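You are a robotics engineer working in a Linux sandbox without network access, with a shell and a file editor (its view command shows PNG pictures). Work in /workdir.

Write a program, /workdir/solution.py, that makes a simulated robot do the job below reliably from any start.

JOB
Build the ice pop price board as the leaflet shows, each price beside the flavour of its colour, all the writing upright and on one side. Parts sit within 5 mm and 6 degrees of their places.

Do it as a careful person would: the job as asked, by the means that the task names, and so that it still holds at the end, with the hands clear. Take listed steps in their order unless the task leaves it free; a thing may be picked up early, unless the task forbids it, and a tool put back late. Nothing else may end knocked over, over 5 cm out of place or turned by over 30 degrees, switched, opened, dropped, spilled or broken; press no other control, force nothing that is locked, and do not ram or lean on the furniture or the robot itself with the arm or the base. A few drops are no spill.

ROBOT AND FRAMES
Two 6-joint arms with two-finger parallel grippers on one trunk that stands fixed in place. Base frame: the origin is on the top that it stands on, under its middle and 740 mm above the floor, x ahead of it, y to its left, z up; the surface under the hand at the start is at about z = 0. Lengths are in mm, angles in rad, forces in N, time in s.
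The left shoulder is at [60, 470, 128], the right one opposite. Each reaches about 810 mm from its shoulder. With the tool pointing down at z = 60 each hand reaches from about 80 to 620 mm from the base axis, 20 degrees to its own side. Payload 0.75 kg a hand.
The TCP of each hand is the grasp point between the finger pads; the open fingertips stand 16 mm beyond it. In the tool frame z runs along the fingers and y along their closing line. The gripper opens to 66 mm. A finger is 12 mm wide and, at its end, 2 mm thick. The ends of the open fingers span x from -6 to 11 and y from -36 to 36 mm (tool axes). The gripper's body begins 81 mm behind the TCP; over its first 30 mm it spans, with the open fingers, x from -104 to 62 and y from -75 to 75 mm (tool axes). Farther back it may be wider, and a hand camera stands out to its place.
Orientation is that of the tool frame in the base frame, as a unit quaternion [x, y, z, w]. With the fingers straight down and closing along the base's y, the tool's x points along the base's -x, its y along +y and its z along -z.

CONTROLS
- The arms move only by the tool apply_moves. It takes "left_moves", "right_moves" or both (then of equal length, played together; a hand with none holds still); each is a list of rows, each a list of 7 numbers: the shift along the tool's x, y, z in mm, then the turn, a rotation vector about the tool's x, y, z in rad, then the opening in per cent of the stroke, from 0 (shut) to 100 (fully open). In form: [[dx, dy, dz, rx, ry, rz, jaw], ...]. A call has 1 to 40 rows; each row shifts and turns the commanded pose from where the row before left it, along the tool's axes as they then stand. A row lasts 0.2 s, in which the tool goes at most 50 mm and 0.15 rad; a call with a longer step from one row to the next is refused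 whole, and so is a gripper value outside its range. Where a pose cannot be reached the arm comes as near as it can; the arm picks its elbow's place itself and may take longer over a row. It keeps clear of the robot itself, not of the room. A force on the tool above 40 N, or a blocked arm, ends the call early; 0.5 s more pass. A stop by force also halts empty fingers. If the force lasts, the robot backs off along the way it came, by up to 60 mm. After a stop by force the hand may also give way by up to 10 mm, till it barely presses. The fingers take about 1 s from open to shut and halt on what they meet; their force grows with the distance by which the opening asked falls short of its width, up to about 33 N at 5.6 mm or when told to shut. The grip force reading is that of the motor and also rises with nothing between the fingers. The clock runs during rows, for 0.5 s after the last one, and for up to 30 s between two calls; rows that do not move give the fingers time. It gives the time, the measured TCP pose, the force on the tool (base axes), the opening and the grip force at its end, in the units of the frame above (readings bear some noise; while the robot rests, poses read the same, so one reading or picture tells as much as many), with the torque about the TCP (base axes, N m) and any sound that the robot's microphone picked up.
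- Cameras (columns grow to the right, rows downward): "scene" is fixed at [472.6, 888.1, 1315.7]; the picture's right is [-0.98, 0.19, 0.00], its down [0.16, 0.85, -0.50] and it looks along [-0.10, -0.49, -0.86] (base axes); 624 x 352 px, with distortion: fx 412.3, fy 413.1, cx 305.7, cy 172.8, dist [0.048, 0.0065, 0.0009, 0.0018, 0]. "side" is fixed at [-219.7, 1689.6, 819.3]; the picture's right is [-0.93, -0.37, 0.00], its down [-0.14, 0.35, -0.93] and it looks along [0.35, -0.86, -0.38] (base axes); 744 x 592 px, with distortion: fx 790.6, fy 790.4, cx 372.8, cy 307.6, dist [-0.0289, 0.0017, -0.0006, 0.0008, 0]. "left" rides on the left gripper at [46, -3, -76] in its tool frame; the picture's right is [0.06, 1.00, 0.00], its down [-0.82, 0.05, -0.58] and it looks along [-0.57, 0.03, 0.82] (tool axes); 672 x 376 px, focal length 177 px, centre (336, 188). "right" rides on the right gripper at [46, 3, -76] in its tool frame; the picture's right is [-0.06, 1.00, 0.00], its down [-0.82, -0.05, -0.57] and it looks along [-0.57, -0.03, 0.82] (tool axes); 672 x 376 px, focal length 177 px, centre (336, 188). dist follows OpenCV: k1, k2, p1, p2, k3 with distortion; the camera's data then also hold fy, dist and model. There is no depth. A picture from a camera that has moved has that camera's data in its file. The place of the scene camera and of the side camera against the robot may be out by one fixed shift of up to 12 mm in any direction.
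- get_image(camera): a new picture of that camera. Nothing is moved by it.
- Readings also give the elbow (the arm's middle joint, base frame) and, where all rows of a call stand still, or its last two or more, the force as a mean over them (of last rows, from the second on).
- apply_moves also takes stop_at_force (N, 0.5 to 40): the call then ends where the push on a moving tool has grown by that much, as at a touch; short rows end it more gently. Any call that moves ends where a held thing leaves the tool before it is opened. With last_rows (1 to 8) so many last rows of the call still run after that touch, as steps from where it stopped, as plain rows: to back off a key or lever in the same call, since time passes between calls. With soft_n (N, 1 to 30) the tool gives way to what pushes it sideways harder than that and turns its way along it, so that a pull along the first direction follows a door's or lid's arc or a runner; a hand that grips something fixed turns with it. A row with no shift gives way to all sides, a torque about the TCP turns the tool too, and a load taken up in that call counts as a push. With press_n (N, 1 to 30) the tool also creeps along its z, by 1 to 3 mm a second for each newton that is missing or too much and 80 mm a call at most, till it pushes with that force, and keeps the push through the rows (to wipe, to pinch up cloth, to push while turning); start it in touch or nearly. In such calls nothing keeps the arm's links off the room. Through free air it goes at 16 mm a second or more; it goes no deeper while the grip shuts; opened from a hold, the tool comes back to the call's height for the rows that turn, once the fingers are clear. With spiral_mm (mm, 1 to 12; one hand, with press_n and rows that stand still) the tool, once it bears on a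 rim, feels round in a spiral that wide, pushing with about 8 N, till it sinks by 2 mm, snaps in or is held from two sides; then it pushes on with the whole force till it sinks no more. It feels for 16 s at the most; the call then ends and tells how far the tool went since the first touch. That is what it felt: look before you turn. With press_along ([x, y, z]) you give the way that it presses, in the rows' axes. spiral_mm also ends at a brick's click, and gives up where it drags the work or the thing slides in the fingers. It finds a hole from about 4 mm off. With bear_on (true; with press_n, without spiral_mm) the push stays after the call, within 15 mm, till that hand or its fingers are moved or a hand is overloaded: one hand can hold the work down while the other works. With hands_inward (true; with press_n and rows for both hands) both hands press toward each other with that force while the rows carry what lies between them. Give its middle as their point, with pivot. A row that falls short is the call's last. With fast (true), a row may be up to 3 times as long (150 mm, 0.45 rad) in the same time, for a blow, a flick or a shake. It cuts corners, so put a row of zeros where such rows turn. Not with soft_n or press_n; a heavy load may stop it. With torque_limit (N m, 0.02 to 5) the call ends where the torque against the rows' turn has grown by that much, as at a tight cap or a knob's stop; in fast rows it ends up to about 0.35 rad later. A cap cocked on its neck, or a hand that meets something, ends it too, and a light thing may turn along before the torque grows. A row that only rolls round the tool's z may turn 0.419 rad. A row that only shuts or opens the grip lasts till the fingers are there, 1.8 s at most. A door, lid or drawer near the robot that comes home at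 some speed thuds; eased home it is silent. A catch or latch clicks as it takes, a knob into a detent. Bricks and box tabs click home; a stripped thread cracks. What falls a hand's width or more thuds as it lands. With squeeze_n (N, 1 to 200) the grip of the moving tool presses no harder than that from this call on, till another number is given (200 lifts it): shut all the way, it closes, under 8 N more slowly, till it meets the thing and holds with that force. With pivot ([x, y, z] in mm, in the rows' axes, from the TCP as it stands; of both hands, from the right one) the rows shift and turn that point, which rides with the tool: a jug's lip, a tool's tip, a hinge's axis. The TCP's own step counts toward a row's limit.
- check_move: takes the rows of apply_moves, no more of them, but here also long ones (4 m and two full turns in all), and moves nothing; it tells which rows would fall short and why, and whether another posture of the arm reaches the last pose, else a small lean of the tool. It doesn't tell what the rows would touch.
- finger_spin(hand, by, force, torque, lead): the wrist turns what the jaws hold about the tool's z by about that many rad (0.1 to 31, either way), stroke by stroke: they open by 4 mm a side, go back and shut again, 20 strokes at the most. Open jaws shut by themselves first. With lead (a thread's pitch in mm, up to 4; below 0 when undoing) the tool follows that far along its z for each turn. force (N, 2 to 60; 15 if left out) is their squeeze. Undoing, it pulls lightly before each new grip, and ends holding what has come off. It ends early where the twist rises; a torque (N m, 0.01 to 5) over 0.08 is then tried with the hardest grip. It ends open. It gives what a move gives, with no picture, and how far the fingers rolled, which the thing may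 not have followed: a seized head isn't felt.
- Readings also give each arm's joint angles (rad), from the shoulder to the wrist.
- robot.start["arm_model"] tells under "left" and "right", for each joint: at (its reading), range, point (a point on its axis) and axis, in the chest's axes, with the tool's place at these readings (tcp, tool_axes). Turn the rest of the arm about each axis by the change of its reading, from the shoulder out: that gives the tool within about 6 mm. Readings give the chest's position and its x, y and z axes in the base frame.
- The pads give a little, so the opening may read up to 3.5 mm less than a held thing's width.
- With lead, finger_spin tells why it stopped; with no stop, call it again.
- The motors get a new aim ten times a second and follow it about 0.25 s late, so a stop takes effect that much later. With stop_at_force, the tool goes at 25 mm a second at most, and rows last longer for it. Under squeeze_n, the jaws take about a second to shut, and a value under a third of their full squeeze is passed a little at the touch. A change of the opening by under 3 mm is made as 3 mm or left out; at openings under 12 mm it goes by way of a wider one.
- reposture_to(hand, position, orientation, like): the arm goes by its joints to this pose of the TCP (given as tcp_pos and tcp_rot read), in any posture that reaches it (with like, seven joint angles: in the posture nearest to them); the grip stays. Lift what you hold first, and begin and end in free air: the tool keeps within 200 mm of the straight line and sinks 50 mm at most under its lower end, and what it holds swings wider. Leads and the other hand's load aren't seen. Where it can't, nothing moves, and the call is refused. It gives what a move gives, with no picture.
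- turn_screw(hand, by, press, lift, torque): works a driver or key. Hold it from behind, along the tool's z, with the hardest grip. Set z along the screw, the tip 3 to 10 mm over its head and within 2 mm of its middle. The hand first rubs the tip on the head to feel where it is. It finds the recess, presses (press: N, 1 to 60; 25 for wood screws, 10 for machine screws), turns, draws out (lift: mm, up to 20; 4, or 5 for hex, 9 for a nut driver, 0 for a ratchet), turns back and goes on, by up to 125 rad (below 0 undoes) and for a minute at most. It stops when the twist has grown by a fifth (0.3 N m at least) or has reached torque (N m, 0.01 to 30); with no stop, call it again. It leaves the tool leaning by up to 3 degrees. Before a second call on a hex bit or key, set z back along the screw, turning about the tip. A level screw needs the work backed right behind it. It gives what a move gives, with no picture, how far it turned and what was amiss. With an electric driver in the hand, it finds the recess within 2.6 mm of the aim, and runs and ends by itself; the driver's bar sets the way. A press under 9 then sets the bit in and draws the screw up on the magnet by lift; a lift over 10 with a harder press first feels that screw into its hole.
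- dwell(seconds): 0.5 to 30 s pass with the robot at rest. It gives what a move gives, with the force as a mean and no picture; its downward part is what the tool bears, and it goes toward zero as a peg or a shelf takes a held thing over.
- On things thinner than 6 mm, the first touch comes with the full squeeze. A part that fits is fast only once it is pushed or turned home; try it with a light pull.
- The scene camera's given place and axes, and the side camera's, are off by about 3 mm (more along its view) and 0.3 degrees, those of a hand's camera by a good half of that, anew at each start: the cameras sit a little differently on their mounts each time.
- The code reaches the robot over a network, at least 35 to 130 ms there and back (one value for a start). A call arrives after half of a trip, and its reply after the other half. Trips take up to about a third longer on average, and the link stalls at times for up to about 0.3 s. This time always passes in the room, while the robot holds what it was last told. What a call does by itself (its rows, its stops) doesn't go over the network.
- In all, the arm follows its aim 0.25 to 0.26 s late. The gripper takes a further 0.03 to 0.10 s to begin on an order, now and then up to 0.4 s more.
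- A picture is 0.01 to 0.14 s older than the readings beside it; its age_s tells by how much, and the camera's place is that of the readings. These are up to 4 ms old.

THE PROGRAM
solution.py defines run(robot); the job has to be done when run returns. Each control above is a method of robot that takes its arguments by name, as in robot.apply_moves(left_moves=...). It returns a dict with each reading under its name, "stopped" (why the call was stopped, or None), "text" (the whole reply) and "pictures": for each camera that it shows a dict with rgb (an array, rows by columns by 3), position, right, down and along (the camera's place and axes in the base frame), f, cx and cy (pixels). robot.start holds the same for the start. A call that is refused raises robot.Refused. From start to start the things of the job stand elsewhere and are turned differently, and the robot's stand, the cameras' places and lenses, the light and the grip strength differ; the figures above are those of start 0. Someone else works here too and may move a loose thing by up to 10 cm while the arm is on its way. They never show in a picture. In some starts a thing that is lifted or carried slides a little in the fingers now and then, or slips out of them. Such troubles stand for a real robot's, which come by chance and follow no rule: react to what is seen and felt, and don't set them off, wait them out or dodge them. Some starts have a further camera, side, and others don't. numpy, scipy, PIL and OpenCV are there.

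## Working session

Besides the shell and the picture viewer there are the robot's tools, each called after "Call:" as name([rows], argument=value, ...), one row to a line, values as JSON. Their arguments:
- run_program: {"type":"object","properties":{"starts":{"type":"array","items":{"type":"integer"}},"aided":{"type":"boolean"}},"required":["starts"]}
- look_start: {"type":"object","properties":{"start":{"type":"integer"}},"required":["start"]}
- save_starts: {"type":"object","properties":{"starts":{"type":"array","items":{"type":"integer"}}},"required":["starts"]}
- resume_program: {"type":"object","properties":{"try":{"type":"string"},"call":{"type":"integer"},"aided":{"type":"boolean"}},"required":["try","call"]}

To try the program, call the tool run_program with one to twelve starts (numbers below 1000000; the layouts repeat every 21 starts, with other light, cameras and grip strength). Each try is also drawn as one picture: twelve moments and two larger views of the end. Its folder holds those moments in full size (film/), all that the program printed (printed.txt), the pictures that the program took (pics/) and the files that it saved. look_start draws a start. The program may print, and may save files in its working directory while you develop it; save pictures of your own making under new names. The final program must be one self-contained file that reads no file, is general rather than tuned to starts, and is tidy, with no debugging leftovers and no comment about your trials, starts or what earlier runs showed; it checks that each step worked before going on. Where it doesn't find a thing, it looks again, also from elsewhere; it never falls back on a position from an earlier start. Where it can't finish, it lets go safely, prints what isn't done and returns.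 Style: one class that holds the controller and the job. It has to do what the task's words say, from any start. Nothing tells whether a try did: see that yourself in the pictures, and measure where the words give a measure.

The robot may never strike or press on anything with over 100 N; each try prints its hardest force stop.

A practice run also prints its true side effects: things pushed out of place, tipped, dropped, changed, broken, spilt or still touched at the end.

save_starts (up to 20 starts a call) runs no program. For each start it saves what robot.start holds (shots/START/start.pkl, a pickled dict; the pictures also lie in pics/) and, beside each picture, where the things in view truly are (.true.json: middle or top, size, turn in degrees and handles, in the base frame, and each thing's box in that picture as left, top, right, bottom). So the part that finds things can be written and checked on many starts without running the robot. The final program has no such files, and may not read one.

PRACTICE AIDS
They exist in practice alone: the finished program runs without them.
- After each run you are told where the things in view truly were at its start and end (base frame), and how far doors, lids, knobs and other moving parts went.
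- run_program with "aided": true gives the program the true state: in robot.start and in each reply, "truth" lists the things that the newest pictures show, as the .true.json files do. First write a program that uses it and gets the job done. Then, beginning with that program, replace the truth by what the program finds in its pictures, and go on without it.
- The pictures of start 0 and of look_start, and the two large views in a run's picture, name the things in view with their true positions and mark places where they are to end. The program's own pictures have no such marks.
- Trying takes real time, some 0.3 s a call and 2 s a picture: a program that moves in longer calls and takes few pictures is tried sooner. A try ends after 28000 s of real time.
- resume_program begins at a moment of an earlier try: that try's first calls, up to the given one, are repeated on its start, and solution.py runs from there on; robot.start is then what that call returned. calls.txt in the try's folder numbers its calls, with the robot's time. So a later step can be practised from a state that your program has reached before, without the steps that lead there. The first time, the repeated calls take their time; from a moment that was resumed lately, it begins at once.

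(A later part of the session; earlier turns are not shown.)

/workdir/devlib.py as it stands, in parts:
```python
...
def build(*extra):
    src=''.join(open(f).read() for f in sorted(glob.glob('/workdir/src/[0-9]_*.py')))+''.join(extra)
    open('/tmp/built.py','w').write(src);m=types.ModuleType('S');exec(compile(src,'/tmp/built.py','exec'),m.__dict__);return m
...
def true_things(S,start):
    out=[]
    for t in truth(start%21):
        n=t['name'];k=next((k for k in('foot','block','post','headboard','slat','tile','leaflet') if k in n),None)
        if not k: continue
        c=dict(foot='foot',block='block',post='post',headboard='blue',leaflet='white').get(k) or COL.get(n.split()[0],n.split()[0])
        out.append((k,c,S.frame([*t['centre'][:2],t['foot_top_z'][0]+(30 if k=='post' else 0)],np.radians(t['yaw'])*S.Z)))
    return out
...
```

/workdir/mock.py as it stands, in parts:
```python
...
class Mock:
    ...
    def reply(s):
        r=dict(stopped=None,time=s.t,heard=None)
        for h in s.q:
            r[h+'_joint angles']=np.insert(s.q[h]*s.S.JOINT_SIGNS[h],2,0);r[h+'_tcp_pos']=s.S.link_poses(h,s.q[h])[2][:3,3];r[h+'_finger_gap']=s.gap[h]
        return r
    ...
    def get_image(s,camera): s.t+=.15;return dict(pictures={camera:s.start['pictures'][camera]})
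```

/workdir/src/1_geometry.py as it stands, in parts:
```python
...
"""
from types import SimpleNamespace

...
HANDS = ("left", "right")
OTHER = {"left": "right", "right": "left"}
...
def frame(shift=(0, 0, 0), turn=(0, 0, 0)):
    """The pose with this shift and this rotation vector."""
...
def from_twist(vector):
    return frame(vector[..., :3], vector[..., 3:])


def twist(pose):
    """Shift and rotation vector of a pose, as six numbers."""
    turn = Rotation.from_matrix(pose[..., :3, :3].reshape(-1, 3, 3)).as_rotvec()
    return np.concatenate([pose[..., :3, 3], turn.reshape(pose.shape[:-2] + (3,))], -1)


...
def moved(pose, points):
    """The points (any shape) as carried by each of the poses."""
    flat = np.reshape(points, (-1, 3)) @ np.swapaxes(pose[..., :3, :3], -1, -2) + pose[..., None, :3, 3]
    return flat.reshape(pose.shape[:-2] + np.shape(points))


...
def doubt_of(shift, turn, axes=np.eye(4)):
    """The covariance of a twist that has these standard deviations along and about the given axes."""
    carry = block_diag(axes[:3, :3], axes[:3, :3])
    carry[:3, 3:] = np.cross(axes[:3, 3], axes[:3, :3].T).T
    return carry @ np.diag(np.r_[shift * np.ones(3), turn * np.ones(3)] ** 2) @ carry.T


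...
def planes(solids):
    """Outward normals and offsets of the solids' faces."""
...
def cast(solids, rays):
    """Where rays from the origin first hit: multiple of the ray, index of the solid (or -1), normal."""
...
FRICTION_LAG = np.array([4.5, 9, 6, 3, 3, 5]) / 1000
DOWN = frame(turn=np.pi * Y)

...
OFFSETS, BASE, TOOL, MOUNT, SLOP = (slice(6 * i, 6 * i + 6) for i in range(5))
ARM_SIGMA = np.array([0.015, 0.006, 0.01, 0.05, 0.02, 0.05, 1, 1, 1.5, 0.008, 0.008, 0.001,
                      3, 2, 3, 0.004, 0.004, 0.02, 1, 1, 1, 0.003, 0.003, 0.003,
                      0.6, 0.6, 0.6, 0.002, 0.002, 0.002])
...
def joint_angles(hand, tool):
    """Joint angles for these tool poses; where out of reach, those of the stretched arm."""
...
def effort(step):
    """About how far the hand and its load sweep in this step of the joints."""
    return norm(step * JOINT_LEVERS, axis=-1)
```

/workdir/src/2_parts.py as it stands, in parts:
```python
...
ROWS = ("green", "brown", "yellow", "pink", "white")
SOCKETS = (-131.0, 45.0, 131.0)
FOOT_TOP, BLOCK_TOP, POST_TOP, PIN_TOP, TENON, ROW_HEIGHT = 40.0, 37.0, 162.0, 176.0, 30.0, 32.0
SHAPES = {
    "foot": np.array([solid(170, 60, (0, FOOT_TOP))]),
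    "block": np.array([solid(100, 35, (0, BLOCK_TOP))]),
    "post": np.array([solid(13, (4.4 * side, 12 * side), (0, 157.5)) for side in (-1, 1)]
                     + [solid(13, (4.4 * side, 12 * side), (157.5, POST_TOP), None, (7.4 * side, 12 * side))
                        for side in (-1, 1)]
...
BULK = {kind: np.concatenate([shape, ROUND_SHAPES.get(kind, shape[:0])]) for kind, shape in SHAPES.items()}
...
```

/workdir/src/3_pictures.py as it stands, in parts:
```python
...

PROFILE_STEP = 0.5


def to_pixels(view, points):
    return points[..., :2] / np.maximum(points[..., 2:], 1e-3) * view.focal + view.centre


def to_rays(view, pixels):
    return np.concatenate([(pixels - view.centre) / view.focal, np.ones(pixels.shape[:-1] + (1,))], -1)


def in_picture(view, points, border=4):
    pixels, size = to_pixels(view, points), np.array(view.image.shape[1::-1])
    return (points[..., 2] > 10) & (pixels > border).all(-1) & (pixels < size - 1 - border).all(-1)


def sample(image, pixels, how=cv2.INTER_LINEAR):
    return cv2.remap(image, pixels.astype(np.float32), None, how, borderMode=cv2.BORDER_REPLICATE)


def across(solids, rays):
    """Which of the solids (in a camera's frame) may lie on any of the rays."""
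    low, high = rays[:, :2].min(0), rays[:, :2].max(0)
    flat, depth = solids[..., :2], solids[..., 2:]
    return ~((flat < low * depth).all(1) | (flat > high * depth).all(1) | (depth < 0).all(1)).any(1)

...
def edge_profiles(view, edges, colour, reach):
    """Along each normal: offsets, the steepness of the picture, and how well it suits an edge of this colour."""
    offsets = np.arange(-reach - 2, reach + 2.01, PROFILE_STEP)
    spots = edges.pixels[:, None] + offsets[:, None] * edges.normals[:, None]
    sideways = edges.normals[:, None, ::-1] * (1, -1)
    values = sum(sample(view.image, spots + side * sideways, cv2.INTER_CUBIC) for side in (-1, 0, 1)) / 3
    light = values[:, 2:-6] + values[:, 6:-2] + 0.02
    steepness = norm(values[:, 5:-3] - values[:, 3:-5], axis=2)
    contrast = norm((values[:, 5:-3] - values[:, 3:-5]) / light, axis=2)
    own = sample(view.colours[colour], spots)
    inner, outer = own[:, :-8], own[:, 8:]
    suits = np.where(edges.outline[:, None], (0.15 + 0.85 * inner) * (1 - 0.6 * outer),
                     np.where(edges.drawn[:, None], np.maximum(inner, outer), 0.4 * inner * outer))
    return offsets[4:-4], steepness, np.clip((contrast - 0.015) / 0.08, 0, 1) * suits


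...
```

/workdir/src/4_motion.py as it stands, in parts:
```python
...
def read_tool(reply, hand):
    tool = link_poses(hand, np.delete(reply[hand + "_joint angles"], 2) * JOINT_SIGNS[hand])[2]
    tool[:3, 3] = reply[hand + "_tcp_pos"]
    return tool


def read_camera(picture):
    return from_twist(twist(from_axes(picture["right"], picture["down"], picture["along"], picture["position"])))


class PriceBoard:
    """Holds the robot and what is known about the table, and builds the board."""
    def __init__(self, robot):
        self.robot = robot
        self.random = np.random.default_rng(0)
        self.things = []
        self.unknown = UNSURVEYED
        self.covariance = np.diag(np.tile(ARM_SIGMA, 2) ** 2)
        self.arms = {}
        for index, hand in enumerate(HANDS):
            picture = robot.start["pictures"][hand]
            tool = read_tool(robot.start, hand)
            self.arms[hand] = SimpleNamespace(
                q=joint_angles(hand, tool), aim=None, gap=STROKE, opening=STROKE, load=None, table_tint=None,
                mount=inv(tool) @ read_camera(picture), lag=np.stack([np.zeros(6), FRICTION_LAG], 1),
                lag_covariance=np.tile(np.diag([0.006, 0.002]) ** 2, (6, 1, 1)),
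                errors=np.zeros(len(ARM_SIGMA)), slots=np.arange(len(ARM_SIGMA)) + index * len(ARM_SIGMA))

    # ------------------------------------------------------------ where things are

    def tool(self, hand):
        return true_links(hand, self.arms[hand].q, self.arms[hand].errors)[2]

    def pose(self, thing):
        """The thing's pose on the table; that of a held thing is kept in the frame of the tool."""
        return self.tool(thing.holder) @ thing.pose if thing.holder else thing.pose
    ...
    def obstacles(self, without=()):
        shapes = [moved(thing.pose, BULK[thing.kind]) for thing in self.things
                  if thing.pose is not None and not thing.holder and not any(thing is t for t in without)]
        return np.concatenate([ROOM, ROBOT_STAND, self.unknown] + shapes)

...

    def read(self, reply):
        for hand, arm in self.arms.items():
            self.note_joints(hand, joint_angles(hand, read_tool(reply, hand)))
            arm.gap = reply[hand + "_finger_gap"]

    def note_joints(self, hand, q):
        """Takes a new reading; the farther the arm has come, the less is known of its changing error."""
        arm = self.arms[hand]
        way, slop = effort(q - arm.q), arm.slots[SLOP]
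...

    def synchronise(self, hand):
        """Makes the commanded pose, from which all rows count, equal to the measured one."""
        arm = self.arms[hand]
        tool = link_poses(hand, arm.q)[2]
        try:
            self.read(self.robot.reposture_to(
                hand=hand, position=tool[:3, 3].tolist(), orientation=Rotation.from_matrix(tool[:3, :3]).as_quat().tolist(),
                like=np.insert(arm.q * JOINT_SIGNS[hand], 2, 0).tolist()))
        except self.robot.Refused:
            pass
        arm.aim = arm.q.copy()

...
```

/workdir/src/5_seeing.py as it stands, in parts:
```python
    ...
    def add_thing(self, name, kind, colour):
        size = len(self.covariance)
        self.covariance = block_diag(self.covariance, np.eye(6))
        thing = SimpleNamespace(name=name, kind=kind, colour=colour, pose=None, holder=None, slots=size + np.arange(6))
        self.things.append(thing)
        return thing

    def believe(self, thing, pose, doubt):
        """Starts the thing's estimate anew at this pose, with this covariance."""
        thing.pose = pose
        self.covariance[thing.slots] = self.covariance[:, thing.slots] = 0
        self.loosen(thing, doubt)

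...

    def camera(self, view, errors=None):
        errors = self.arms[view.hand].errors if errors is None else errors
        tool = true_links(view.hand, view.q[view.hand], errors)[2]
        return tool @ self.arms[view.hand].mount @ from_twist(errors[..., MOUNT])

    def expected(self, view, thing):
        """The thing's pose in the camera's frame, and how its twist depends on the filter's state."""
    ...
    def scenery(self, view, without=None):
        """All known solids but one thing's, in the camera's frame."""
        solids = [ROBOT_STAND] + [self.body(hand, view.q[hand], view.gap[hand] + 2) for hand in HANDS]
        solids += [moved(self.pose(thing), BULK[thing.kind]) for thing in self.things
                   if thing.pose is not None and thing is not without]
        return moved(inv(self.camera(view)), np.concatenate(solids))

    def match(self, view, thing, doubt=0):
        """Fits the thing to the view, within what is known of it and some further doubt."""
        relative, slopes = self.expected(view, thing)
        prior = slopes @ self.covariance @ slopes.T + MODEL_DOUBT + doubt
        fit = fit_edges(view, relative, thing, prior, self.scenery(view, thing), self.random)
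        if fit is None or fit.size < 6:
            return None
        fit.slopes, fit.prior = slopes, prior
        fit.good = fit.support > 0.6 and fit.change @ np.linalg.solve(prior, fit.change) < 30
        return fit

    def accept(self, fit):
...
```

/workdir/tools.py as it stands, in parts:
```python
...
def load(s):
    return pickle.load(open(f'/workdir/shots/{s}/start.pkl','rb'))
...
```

View /workdir/v/a.png

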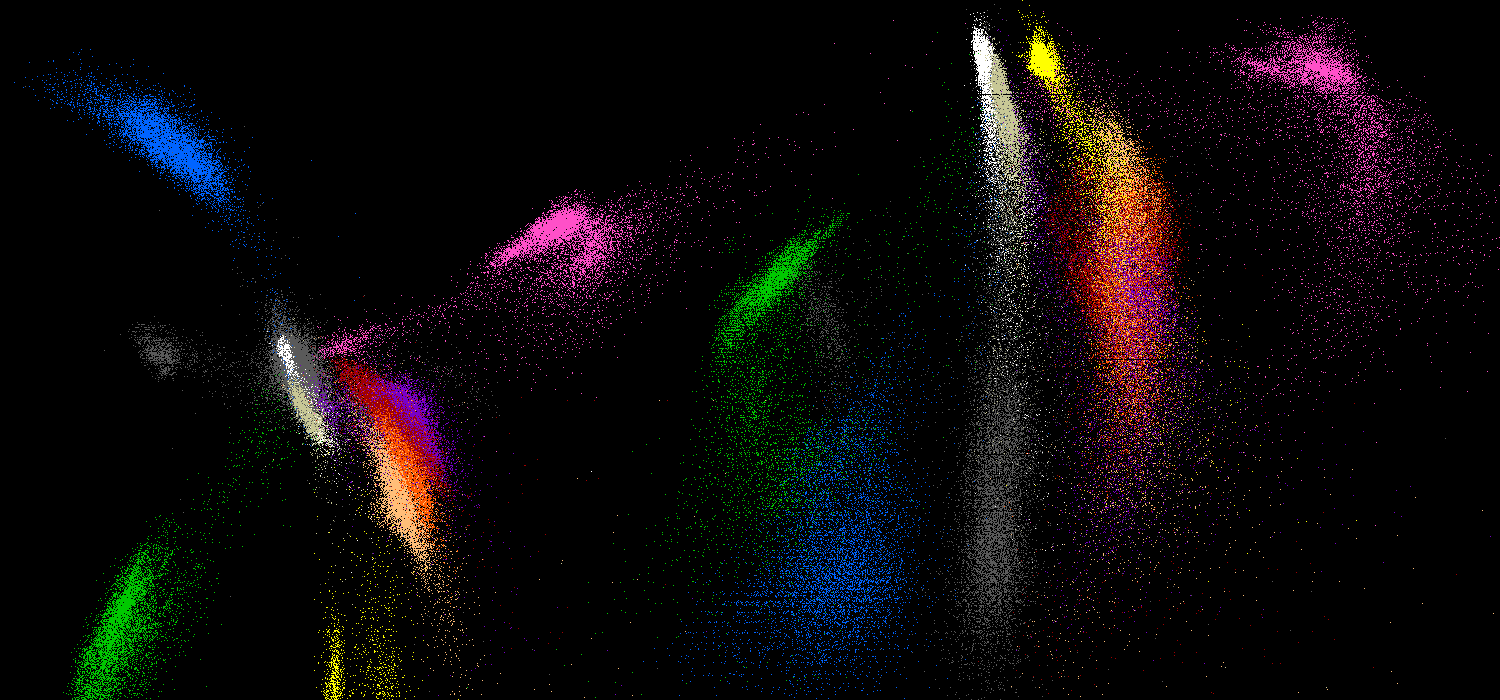

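```bash
cd /workdir/src && python - <<'E'
s=open('3_pictures.py').read()
s=s.replace('''PROFILE_STEP = 0.5

''','''PROFILE_STEP = 0.5
# Ranges of hue (degrees), saturation and value, in a picture in which the table is grey of value 1.
COLOURS = {"green": ((80, 135), (0.3, 1), (0.12, 9)), "yellow": ((33.5, 65), (0.55, 1), (0.25, 9)),
           "pink": ((-75, -11), (0.4, 1), (0.3, 9)), "blue": ((205, 250), (0.48, 1), (0.1, 9)),
           "white": ((190, 265), (0.07, 0.36), (0.55, 9)), "brown": ((-40, 22), (0.16, 0.8), (0.1, 0.8)),
           "dark wood": ((-45, 28), (0.14, 0.8), (0.1, 0.85)), "light wood": ((15, 34), (0.34, 1), (0.08, 1.2)),
           "table": ((-90, 270), (0, 0.07), (0.7, 1.3)), "black": ((-90, 270), (0, 0.4), (0, 0.36))}


def colour_maps(rgb, table):
    hsv = cv2.cvtColor((cv2.GaussianBlur(rgb.astype(np.float32), (3, 3), 0.5) / table).astype(np.float32), cv2.COLOR_RGB2HSV)
    hsv[..., 0] = (hsv[..., 0] + 90) % 360 - 90
    return {name: cv2.inRange(hsv, *np.array(ranges, float).T.copy()) for name, ranges in COLOURS.items()}


def table_colour(rgb, tint=None):
    """The colour of the table top: that of most of the upper picture, or that of the pixels of the known tint."""
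    pixels = rgb[:140:2, ::2].reshape(-1, 3) + 1.0
    if tint is None:
        pixels = pixels[(pixels[:, 1] > 110) & (pixels[:, 2] < pixels[:, 0]) & (pixels[:, 2] > 0.55 * pixels[:, 0])]
        return np.median(pixels, 0)
    alike = (abs(pixels / pixels[:, 1:2] - tint).max(1) < 0.05) & (pixels[:, 1] > 100)
    return tint * (np.percentile(pixels[alike, 1], 60) if alike.mean() > 0.04 else 190)

''')
s=s.replace("own = sample(view.colours[colour], spots)","own = sample(view.colours[colour], spots) / 255")
s=s.rstrip('\n')+'''


def occupancy(views, colour, points):
    """For each point, from 0 to 1, how well the views agree that it lies in something of this colour."""
    flat = points.reshape(-1, 3).astype(np.float32)
    count = len(flat)
    flat = np.resize(flat, (count // 1000 + 1, 1000, 3))
    tally = np.zeros(flat.shape[:2] + (2,), np.float32)
    for view in views:
        if colour not in view.votes:
            own, table = view.colours[colour] / 255, view.colours["table"] / 255
            other = (1 - own) * (1 - table) * (view.colours["black"] == 0)
            view.votes[colour] = np.dstack([own, 2 * table + 0.4 * other]).astype(np.float32)
        seen = moved(inv(view.camera).astype(np.float32), flat)
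        pixels = np.where(seen[..., 2:] > 10, to_pixels(view, seen), -9).clip(-9, 9999).astype(np.float32)
        tally += cv2.remap(view.votes[colour], pixels, None, cv2.INTER_LINEAR)
    own, against = tally.reshape(-1, 2)[:count].T
    return (own / (own + against + 0.3)).reshape(points.shape[:-1])


def depth_outside(solids, points):
    """For each point about its distance from the solids, below 0 inside them."""
    normals, offsets = planes(solids)
    return ((points @ normals.reshape(-1, 3).T).reshape(len(points), -1, 6) - offsets).max(-1).min(-1)


@cache
def probes(kind):
    """Points just inside the thing and points all round it."""
    shape = SHAPES[kind]
    points = np.random.default_rng(0).uniform(shape.min((0, 1)) - 20, shape.max((0, 1)) + 20, (20000, 3))
    depth = depth_outside(shape, points)
    return points[(depth < -1.5) & (depth > -8)][:50], points[(depth > 6) & (depth < 16)][:70]


def likely_poses(views, thing, rests, area, taken, random):
    """Poses at which the colours suit the thing, best first. It is sought in the given resting poses, shifted
    over the area (two corners) and turned about the vertical, but not inside the taken solids."""
    inside, around = probes(thing.kind)

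    def merit(poses):
        points = moved(poses, np.vstack([inside, around]))
        values = occupancy(views, thing.colour, points)
        return values[:, :len(inside)].mean(1) - 0.8 * values[:, len(inside):].mean(1)

    spots = np.mgrid[area[0][0]:area[1][0]:6, area[0][1]:area[1][1]:6, 0:1].reshape(3, -1).T
    turns = frame(turn=np.outer(np.arange(0, 2 * np.pi if thing.kind in ("leaflet", "post") else np.pi, 0.16), Z))
    rough = []
    for rest in rests:
        middle = moved(rest, inside.mean(0))
        values = occupancy(views, thing.colour, spots + middle[2] * Z)
        seeds = spots[values > 0.45]
        if len(seeds):
            seeds = random.permutation(seeds[depth_outside(taken, seeds + middle[2] * Z) > 6])[:200]
            poses = (frame(seeds)[:, None] @ turns @ frame(middle * (-1, -1, 0)) @ rest).reshape(-1, 4, 4)
            rough += zip(merit(poses), poses) if len(poses) else []
    rough.sort(key=lambda entry: -entry[0])

    starts, found = [], []
    for score, pose in rough[:600]:
        if len(starts) < 5 and score > 0.15 and all(norm(pose[:3, 3] - other[:3, 3]) > 30 or abs(pose[2, :3] @ other[2, :3]) < 0.7
                                                     for other in starts):
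            starts.append(pose)
    for pose in starts:
        for size in (1, 0.6, 0.3, 0.15):
            steps = random.normal(size=(200, 6)) * size * (10, 10, 0, 0, 0, 0.1)
            poses = frame(pose[:3, 3]) @ from_twist(steps) @ frame(-pose[:3, 3]) @ pose
            scores = merit(poses)
            pose = frame(pose[:3, 3]) @ from_twist(steps[np.argsort(-scores)[:10]].mean(0)) @ frame(-pose[:3, 3]) @ pose
        found.append((scores.max(), pose))
    return [pose for score, pose in sorted(found, key=lambda entry: -entry[0]) if score > 0.3]


def face_picture(view, relative, kind, side, others):
    """The middle of the face at this side (-1 or 1 along y), unwarped, and the pixels it spans per mm."""
    length, depth, low, high = WRITING_FIELD[kind]
    x, z = np.meshgrid(np.linspace(-length, length, 48), np.linspace(high, low, 14))
    points = moved(relative, np.stack([-side * x, side * depth + 0 * x, z], -1))
    some = points[::4, ::5].reshape(-1, 3)
    hidden = cast(np.concatenate([others, moved(relative, BULK[kind])]), some)[0] < 0.99
    if hidden.any() or not in_picture(view, points).all():
        return None, 0
    pixels = to_pixels(view, points)
    slopes = np.stack([(pixels[7, -1] - pixels[7, 0]) / (2 * length), (pixels[0, 24] - pixels[-1, 24]) / (high - low)])
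    return sample(view.image, pixels) ** 0.45, np.linalg.svd(slopes)[1][-1]


def ink(face):
    """How much the face varies along its rows, beyond a smooth change of light."""
    return norm(face - cv2.blur(face, (13, 1)), axis=2).mean() / norm(face, axis=2).mean()


'''
open('3_pictures.py','w').write(s)
s=open('1_geometry.py').read()
s=s.replace("from types import","from functools import cache\nfrom types import")
open('1_geometry.py','w').write(s)
s=open('2_parts.py').read()
s=s.rstrip('\n')+'''
# Half length, depth, lowest and highest level of the field that bears writing.
WRITING_FIELD = {"slat": (45, 9, 7, 25), "tile": (24, 9, 7, 25), "headboard": (55, 4, 34, 66)}
TABLE_AREA = ((-80, -720), (790, 720))
STANDING_DOUBT = doubt_of((3, 3, 0.05), (0.001, 0.001, 0.05))
SOCKET_DOUBT = doubt_of(0.5, (0.012, 0.012, 0.03))


'''
open('2_parts.py','w').write(s)
s=open('4_motion.py').read()
a=s.index("    def read(self, reply):");b=s.index("    def synchronise")
s=s[:a]+'''    def read(self, reply):
        for hand, arm in self.arms.items():
            q = joint_angles(hand, read_tool(reply, hand))
            arm.lag_covariance[:, 0, 0] += effort(q - arm.q) * 0.0002 ** 2
            arm.q, arm.gap = q, reply[hand + "_finger_gap"]
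            self.drift(hand, q)

'''+s[b:]
s=s.replace("load=None, table_tint=None,","load=None, tint=None, slop_at=np.zeros(6),")
open('4_motion.py','w').write(s)
s=open('5_seeing.py').read()
s=s.replace('''    def camera(self, view''','''    def drift(self, hand, q):
        """The farther the arm comes, the less is known of the part of its error that changes."""
        arm = self.arms[hand]
        kept, slop = np.exp(-effort(q - arm.slop_at) / 250), arm.slots[SLOP]
        arm.errors[SLOP] *= kept
        self.covariance[slop] *= kept
        self.covariance[:, slop] *= kept
        self.covariance[slop, slop] += (1 - kept ** 2) * ARM_SIGMA[SLOP] ** 2
        arm.slop_at = q

    def camera(self, view''')
s=s.replace('''        relative, slopes = self.expected(view, thing)
''','''        self.drift(view.hand, view.q[view.hand])
        relative, slopes = self.expected(view, thing)
''')
s+='''    def absorb(self, views, thing):
        """Updates the filter from each view in which the thing shows as expected; gives the share of those."""
        good = seen = 0
        for view in views:
            fit = self.match(view, thing)
            if fit:
                seen += 1
                if fit.good:
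                    good += 1
                    self.accept(fit)
        return good / max(seen, 1)

    # ------------------------------------------------------------ finding things

    def picture(self, hand):
        picture, arm = self.robot.get_image(camera=hand)["pictures"][hand], self.arms[hand]
        arm.q = joint_angles(hand, read_camera(picture) @ inv(arm.mount))
        table = table_colour(picture["rgb"], arm.tint)
        arm.tint = table / table[1] if arm.tint is None else arm.tint
        return SimpleNamespace(
            hand=hand, q={name: self.arms[name].q for name in HANDS}, gap={name: self.arms[name].gap for name in HANDS},
            image=((picture["rgb"] / 255) ** 2.2).astype(np.float32), colours=colour_maps(picture["rgb"], table), votes={},
            focal=picture["f"], centre=np.array([picture["cx"], picture["cy"]]) - 0.5)

    def candidates(self, views, thing, rests, area):
        for view in views:
            self.drift(view.hand, view.q[view.hand])
            view.camera = self.camera(view)
        return likely_poses(views, thing, rests, area, self.obstacles(without=[thing]), self.random)

    def detect(self, views, thing, rests=(np.eye(4),), area=TABLE_AREA):
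        """Seeks the thing by its colour in these views and takes the pose that its edges bear out best."""
        best, best_score, nearest = None, 0.62, []
        for pose in self.candidates(views, thing, rests, area):
            self.believe(thing, pose, doubt_of((4, 4, 0.05), (0.001, 0.001, 0.06), np.eye(4) @ frame(turn=-twist(pose)[3:])))
            views = sorted(views, key=lambda view: norm(view.camera[:3, 3] - pose[:3, 3]))
            fits = list(islice(filter(None, (self.match(view, thing) for view in views)), 5))
            score = sum(fit.support * fit.size for fit in fits) / (sum(fit.size for fit in fits) + 4)
            if score > best_score:
                best, best_score, nearest = pose, score, views
            if best_score > 0.85:
                break
        thing.pose = best
        if best is not None:
            self.believe(thing, best, doubt_of((4, 4, 0.05), (0.001, 0.001, 0.06), frame(turn=-twist(best)[3:])))
            self.absorb(nearest, thing)
        return best is not None

    def calibrate(self, views):
        """Finds the foot, and from its edges in all the views the arms' errors."""
        foot, start = self.foot, self.covariance.copy()
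        for first in views:
            for arm in self.arms.values():
                arm.errors[:] = 0
            for pose in self.candidates([first], foot, [np.eye(4)], TABLE_AREA)[:1]:
                foot.pose = pose
                for _ in range(2):
                    self.covariance = start.copy()
                    self.believe(foot, foot.pose, doubt_of((20, 20, 0.05), (0.001, 0.001, 0.08)))
                    shares = [self.absorb([view for view in [first] + views if view.hand == hand], foot)
                              for hand in (first.hand, OTHER[first.hand])]
                if min(shares) > 0.75:
                    self.turn_foot(views)
                    return True
            self.covariance = start.copy()
        foot.pose = None
        return False

    def turn_foot(self, views):
        """Turns the foot's frame so that its middle socket lies where the views show a hole."""
        spots = moved(self.foot.pose, np.array([(SOCKETS[1], 0, FOOT_TOP), (-SOCKETS[1], 0, FOOT_TOP)]))
        darker = 0
        for view in views:
            points = moved(inv(self.camera(view)), spots)
            if in_picture(view, points).all() and (cast(self.scenery(view), points)[0] > 0.98).all():
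                darker += np.diff(np.log(sample(view.image, to_pixels(view, points)[None])[0].sum(1) + 0.01))[0]
        if darker < 0:
            self.believe(self.foot, self.foot.pose @ HALF_TURN, STANDING_DOUBT)
            self.absorb(views, self.foot)

    def take_stock(self, views):
        """Seeks all that has not been found yet in these views."""
        if self.foot.pose is None and not self.calibrate(views):
            return
        if self.block.pose is None and self.detect(views, self.block):
            for post, x in zip(self.posts, (-70, 0, 70)):
                self.believe(post, self.block.pose @ frame((x, 0, BLOCK_TOP)), SOCKET_DOUBT + doubt_of(1, 0))
                self.absorb(views, post)
        if self.leaflet.pose is None:
            for pose in self.candidates(views, self.leaflet, [np.eye(4)], TABLE_AREA)[:1]:
                self.believe(self.leaflet, pose, STANDING_DOUBT)
        for thing in [self.headboard] + self.slats + self.tiles:
            if thing.pose is None:
                self.detect(views, thing)

'''
open('5_seeing.py','w').write(s)
s=open('1_geometry.py').read()
s=s.replace("from types import","from itertools import islice\nfrom types import").replace("DOWN = frame(turn=np.pi * Y)","DOWN, HALF_TURN = frame(turn=np.pi * Y), frame(turn=np.pi * Z)")
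open('1_geometry.py','w').write(s)
s=open('4_motion.py').read()
s=s.replace('''index * len(ARM_SIGMA))
''','''index * len(ARM_SIGMA))
        self.foot = self.add_thing("foot", "foot", "dark wood")
        self.block = self.add_thing("post block", "block", "dark wood")
        self.leaflet = self.add_thing("leaflet", "leaflet", "white")
        self.posts = [self.add_thing(f"post {number}", "post", "light wood") for number in (1, 2, 3)]
        self.slats = [self.add_thing(f"{colour} slat", "slat", colour) for colour in ROWS]
        self.tiles = [self.add_thing(f"{colour} tile", "tile", colour) for colour in ROWS]
        self.headboard = self.add_thing("headboard", "headboard", "blue")
''')
open('4_motion.py','w').write(s)
E
cd .. && cat >> devlib.py <<'E'
NS=types.SimpleNamespace
def survey_views(S,f):
    D=pickle.load(open(f,'rb'));rob=NS(start=D['start']);b=S.PriceBoard(rob);views=[]
    for v in D['views']:
        for h in S.HANDS:b.arms[h].q=v['q'][h]
        rob.get_image=lambda camera:dict(pictures={camera:v['pic']});views.append(b.picture(v['hand']));views[-1].rgb=v['pic']['rgb']
    b.unknown=b.unknown[:0]
    return b,views
def errors(S,b,st,sym=True):
    out={};T=true_things(S,st)
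    for t in b.things:
        c=[P for k,c,P in T if k==t.kind and (k not in('slat','tile') or c==t.colour)]
        if t.pose is None: out[t.name]=None
        elif c:
            e=min((S.twist(S.inv(P)@t.pose@F) for P in c for F in([np.eye(4),S.HALF_TURN] if t.kind not in('foot','leaflet') and (sym or t.kind in('post','block')) else [np.eye(4)])),key=lambda e:S.norm(e[:3])+100*S.norm(e[3:]));out[t.name]=np.r_[e[:3],np.degrees(e[3:])]
    return out
E
cat > b3.py <<'E'
from devlib import *
import time,sys
S=build();faces=[]
for f in sorted(glob.glob('runs/005_*/log.pkl')):
    st=int(f.split('start')[1].split('/')[0])
    if sys.argv[1:] and str(st) not in sys.argv[1:]:continue
    b,views=survey_views(S,f);t0=time.time();b.take_stock(views);E=errors(S,b,st)
    print(st,'%.0fs'%(time.time()-t0),'missing',[k for k,v in E.items() if v is None],'off',{k:v[[0,1,5]].round(1).tolist() for k,v in E.items() if v is not None and(abs(v[:3]).max()>2.5 or abs(v[3:]).max()>2)},'leaflet',None if b.leaflet.pose is None else S.twist(b.leaflet.pose)[[0,1,5]])
    for t in b.slats+b.tiles+[b.headboard]:
        if t.pose is None:continue
        P=[P for k,c,P in true_things(S,st) if k==t.kind and c==t.colour][0];sg=np.sign(P[:3,1]@t.pose[:3,1])
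        for v in views:
            for side in(-1,1):
                fc,q=S.face_picture(v,S.inv(b.camera(v))@t.pose,t.kind,side,b.scenery(v,t))
                if q:faces.append((t.kind,t.colour,side*sg<0,q,S.ink(fc),fc))
pickle.dump(faces,open('faces.pkl','wb'))
for c in S.ROWS+('blue',):
    for lo,hi in((.2,.3),(.3,9)):
        print(c,lo,*[(lambda a:(len(a),np.percentile(a,[0,5,50,95,100]).round(3).tolist()) if a else 0)([f[4] for f in faces if f[1]==c and f[2]==tx and lo<f[3]<hi]) for tx in(0,1)])
E
python b3.py
```

```text
0 15s missing [] off {'foot': [1.3, 3.9, -1.0], 'post block': [5.0, 2.6, -0.3], 'post 1': [6.2, 2.8, -0.5], 'post 2': [5.5, 3.4, -0.7], 'post 3': [4.7, 4.1, -0.4], 'green slat': [-4.0, 2.6, -1.0], 'brown slat': [-8.6, -7.3, -0.8], 'yellow slat': [0.4, -2.9, -0.7], 'pink slat': [-1.2, -6.9, -0.6], 'white slat': [2.2, 5.7, -0.3], 'brown tile': [3.0, -3.0, -1.2], 'yellow tile': [-4.8, -1.8, -0.4], 'pink tile': [1.5, 0.1, -2.2], 'white tile': [10.4, -0.5, 3.4], 'headboard': [0.7, 3.1, -1.1]} leaflet [663.95 649.75   0.14]
10 12s missing ['white tile'] off {'post block': [-2.7, -1.9, 0.0], 'green slat': [2.3, -2.8, -0.1], 'brown slat': [-2.8, -3.1, 0.3], 'yellow slat': [3.5, -2.2, 0.3], 'pink slat': [4.8, 0.5, 0.2], 'white slat': [3.9, 3.3, 0.2], 'headboard': [-0.1, -2.9, 0.2]} leaflet [-65.3  601.19   0.81]
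11 13s missing ['brown tile'] off {'foot': [-0.5, -3.1, 0.2], 'green slat': [-0.1, -3.1, 1.0], 'yellow slat': [-3.3, -1.3, 0.1], 'pink slat': [4.0, -1.3, 0.8], 'white slat': [162.3, 300.9, -88.6], 'pink tile': [3.5, -0.4, 0.7], 'white tile': [3.6, -1.6, -2.5]} leaflet [706.06 301.97   0.52]
12 12s missing ['brown slat'] off {'foot': [-1.0, 5.4, 0.2], 'leaflet': [-343.8, -366.2, -74.3], 'post 1': [0.1, -4.1, -0.4], 'post 2': [-0.1, -4.9, -0.5], 'post 3': [-0.2, -5.2, -0.7], 'green slat': [-1.9, -7.2, -0.1], 'yellow slat': [-4.3, -6.4, 0.5], 'pink slat': [6.1, -1.4, -0.4], 'white slat': [1.8, -6.5, 0.4], 'green tile': [6.0, -0.0, 0.1], 'brown tile': [-6.3, 0.6, 0.6], 'yellow tile': [1.9, -5.1, 0.7], 'pink tile': [-4.5, -2.0, 0.6], 'white tile': [-0.6, -6.1, 0.9], 'headboard': [1.6, -4.9, 0.2]} leaflet [321.05 751.2   -3.04]
16 11s missing ['white slat'] off {'foot': [0.9, 5.1, 0.4], 'post block': [1.6, 5.8, 0.7], 'post 1': [2.0, 7.0, 0.8], 'post 2': [1.7, 5.9, 0.8], 'post 3': [1.4, 5.3, 1.0], 'green slat': [-1.2, 2.6, 0.4], 'brown slat': [-0.7, 3.7, -0.1], 'pink slat': [0.6, -4.4, 0.7], 'green tile': [0.0, -7.9, 0.4], 'brown tile': [-1.6, 7.6, -0.1], 'yellow tile': [6.3, 4.0, 1.1], 'pink tile': [2.6, 4.3, -0.1], 'white tile': [-781.1, -378.9, 31.0], 'headboard': [-0.7, -8.6, 0.8]} leaflet [ -53.39 -728.14   -1.14]
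19 12s missing ['brown tile'] off {'green slat': [-1.8, -3.1, 0.1], 'brown slat': [3.4, 1.5, -0.4], 'yellow slat': [4.4, 1.5, -0.0], 'pink slat': [-2.9, -1.9, -0.2], 'white slat': [-1.8, -3.4, 0.3], 'yellow tile': [0.2, 2.5, 0.2], 'pink tile': [2.8, 0.1, 0.4], 'white tile': [-0.1, -2.8, 0.1]} leaflet [719.16 340.36   0.46]
2 12s missing [] off {'green tile': [-3.1, 1.8, -0.2], 'brown tile': [-4.0, -1.1, 0.6], 'yellow tile': [4.0, 1.3, 0.2], 'white tile': [-1.0, 3.4, 0.6], 'headboard': [4.8, -1.6, 0.4]} leaflet [772.88 657.97  -2.13]
3 11s missing ['white tile'] off {'foot': [0.8, 4.2, 0.5], 'post block': [-1.8, -3.8, 0.1], 'post 2': [-2.0, -3.2, -0.1], 'post 3': [-2.2, -3.1, 0.1], 'green slat': [3.8, -7.0, 0.2], 'brown slat': [-3.8, -5.9, 0.8], 'yellow slat': [-4.3, 4.4, 0.8], 'pink slat': [-2.7, -4.9, 0.2], 'white slat': [-4.9, -5.1, 0.2], 'yellow tile': [-4.5, -3.9, 0.9], 'pink tile': [-1.7, 4.9, 0.9]} leaflet [754.23  87.06   0.62]
5 12s missing ['white slat'] off {'foot': [3.1, 3.9, -1.0], 'post block': [4.4, 3.3, -0.3], 'post 1': [4.7, 3.7, -0.3], 'post 2': [4.2, 4.0, -0.3], 'post 3': [4.1, 5.1, -0.6], 'green slat': [1.2, 4.9, -1.0], 'brown slat': [0.8, 7.7, -0.5], 'yellow slat': [0.9, -7.3, -0.3], 'pink slat': [5.2, 6.0, -0.3], 'green tile': [4.8, -1.0, -0.6], 'pink tile': [-4.1, 3.3, -0.4], 'white tile': [4.8, 0.1, -0.2], 'headboard': [4.8, 4.0, -0.0]} leaflet [ -64.39 -454.47   -2.08]
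6 12s missing [] off {'foot': [3.8, 3.6, -0.5], 'post block': [5.2, 3.1, -0.3], 'post 1': [5.8, 2.9, 0.3], 'post 2': [5.2, 3.0, -0.3], 'post 3': [5.6, 3.7, -0.2], 'green slat': [3.7, -2.0, -0.0], 'brown slat': [5.2, 4.6, -0.8], 'yellow slat': [-0.0, -5.6, -0.5], 'pink slat': [-5.8, -1.7, -0.6], 'white slat': [-1.4, -7.3, -0.2], 'green tile': [2.7, -2.4, -0.0], 'brown tile': [-5.0, -0.7, -8.3], 'yellow tile': [4.1, 4.4, 0.1], 'pink tile': [-2.4, -6.2, -0.7], 'white tile': [395.3, -591.7, 52.9], 'headboard': [3.2, -4.8, 0.1]} leaflet [754.5  299.24   0.57]
7 12s missing [] off {'foot': [-5.1, -1.2, -0.7], 'post 1': [6.0, 4.3, -0.4], 'post 2': [5.8, 5.6, -0.4], 'post 3': [5.2, 6.1, -0.2], 'green slat': [2.8, 5.5, -1.0], 'brown slat': [2.4, 7.0, -0.2], 'yellow slat': [3.2, 0.3, -0.4], 'pink slat': [4.5, 6.3, -1.0], 'white slat': [12.5, 5.3, -2.9], 'green tile': [-9.1, -1.5, -0.1], 'brown tile': [-2.9, -0.8, 2.9], 'yellow tile': [-6.2, -1.9, -1.0], 'pink tile': [-7.7, 2.4, -1.3], 'white tile': [-551.9, -82.5, 4.1], 'headboard': [-1.7, -7.3, -0.5]} leaflet [697.18 623.06  -0.21]
9 12s missing ['brown tile', 'white tile'] off {'foot': [1.2, -4.1, -0.6], 'post block': [3.4, -2.9, -0.8], 'post 1': [3.7, -3.5, -1.0], 'post 2': [3.7, -2.6, -1.0], 'post 3': [3.6, -1.3, -0.9], 'brown slat': [6.5, -0.7, -1.0], 'pink slat': [2.6, 0.0, -0.4], 'white slat': [-2.6, 0.6, -0.7], 'green tile': [6.5, -1.8, -1.0], 'yellow tile': [4.4, 5.3, -0.9], 'pink tile': [-5.3, 7.6, -0.2], 'headboard': [-8.4, -0.4, -1.1]} leaflet [-57.6  627.82   0.78]
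green 0.2 (26, [0.012, 0.013, 0.021, 0.031, 0.032]) (17, [0.063, 0.069, 0.117, 0.248, 0.249])
green 0.3 (14, [0.015, 0.016, 0.019, 0.028, 0.03]) (6, [0.118, 0.127, 0.213, 0.257, 0.265])
brown 0.2 (12, [0.013, 0.014, 0.021, 0.052, 0.065]) (21, [0.08, 0.082, 0.144, 0.255, 0.343])
brown 0.3 (3, [0.015, 0.016, 0.026, 0.056, 0.06]) (6, [0.145, 0.149, 0.276, 0.375, 0.375])
yellow 0.2 (17, [0.013, 0.015, 0.023, 0.028, 0.029]) (18, [0.058, 0.059, 0.113, 0.188, 0.192])
yellow 0.3 (5, [0.011, 0.012, 0.016, 0.018, 0.019]) (11, [0.106, 0.113, 0.153, 0.171, 0.173])
pink 0.2 (33, [0.007, 0.009, 0.015, 0.029, 0.032]) (36, [0.043, 0.054, 0.078, 0.114, 0.17])
pink 0.3 (12, [0.009, 0.01, 0.016, 0.037, 0.039]) (10, [0.056, 0.059, 0.082, 0.159, 0.172])
white 0.2 (5, [0.009, 0.009, 0.013, 0.017, 0.018]) (7, [0.08, 0.086, 0.123, 0.139, 0.144])
white 0.3 (2, [0.009, 0.009, 0.012, 0.015, 0.015]) (1, [0.128, 0.128, 0.128, 0.128, 0.128])
blue 0.2 (20, [0.012, 0.013, 0.015, 0.02, 0.021]) (8, [0.02, 0.058, 0.17, 0.231, 0.234])
blue 0.3 (4, [0.019, 0.019, 0.024, 0.029, 0.03]) 0
```

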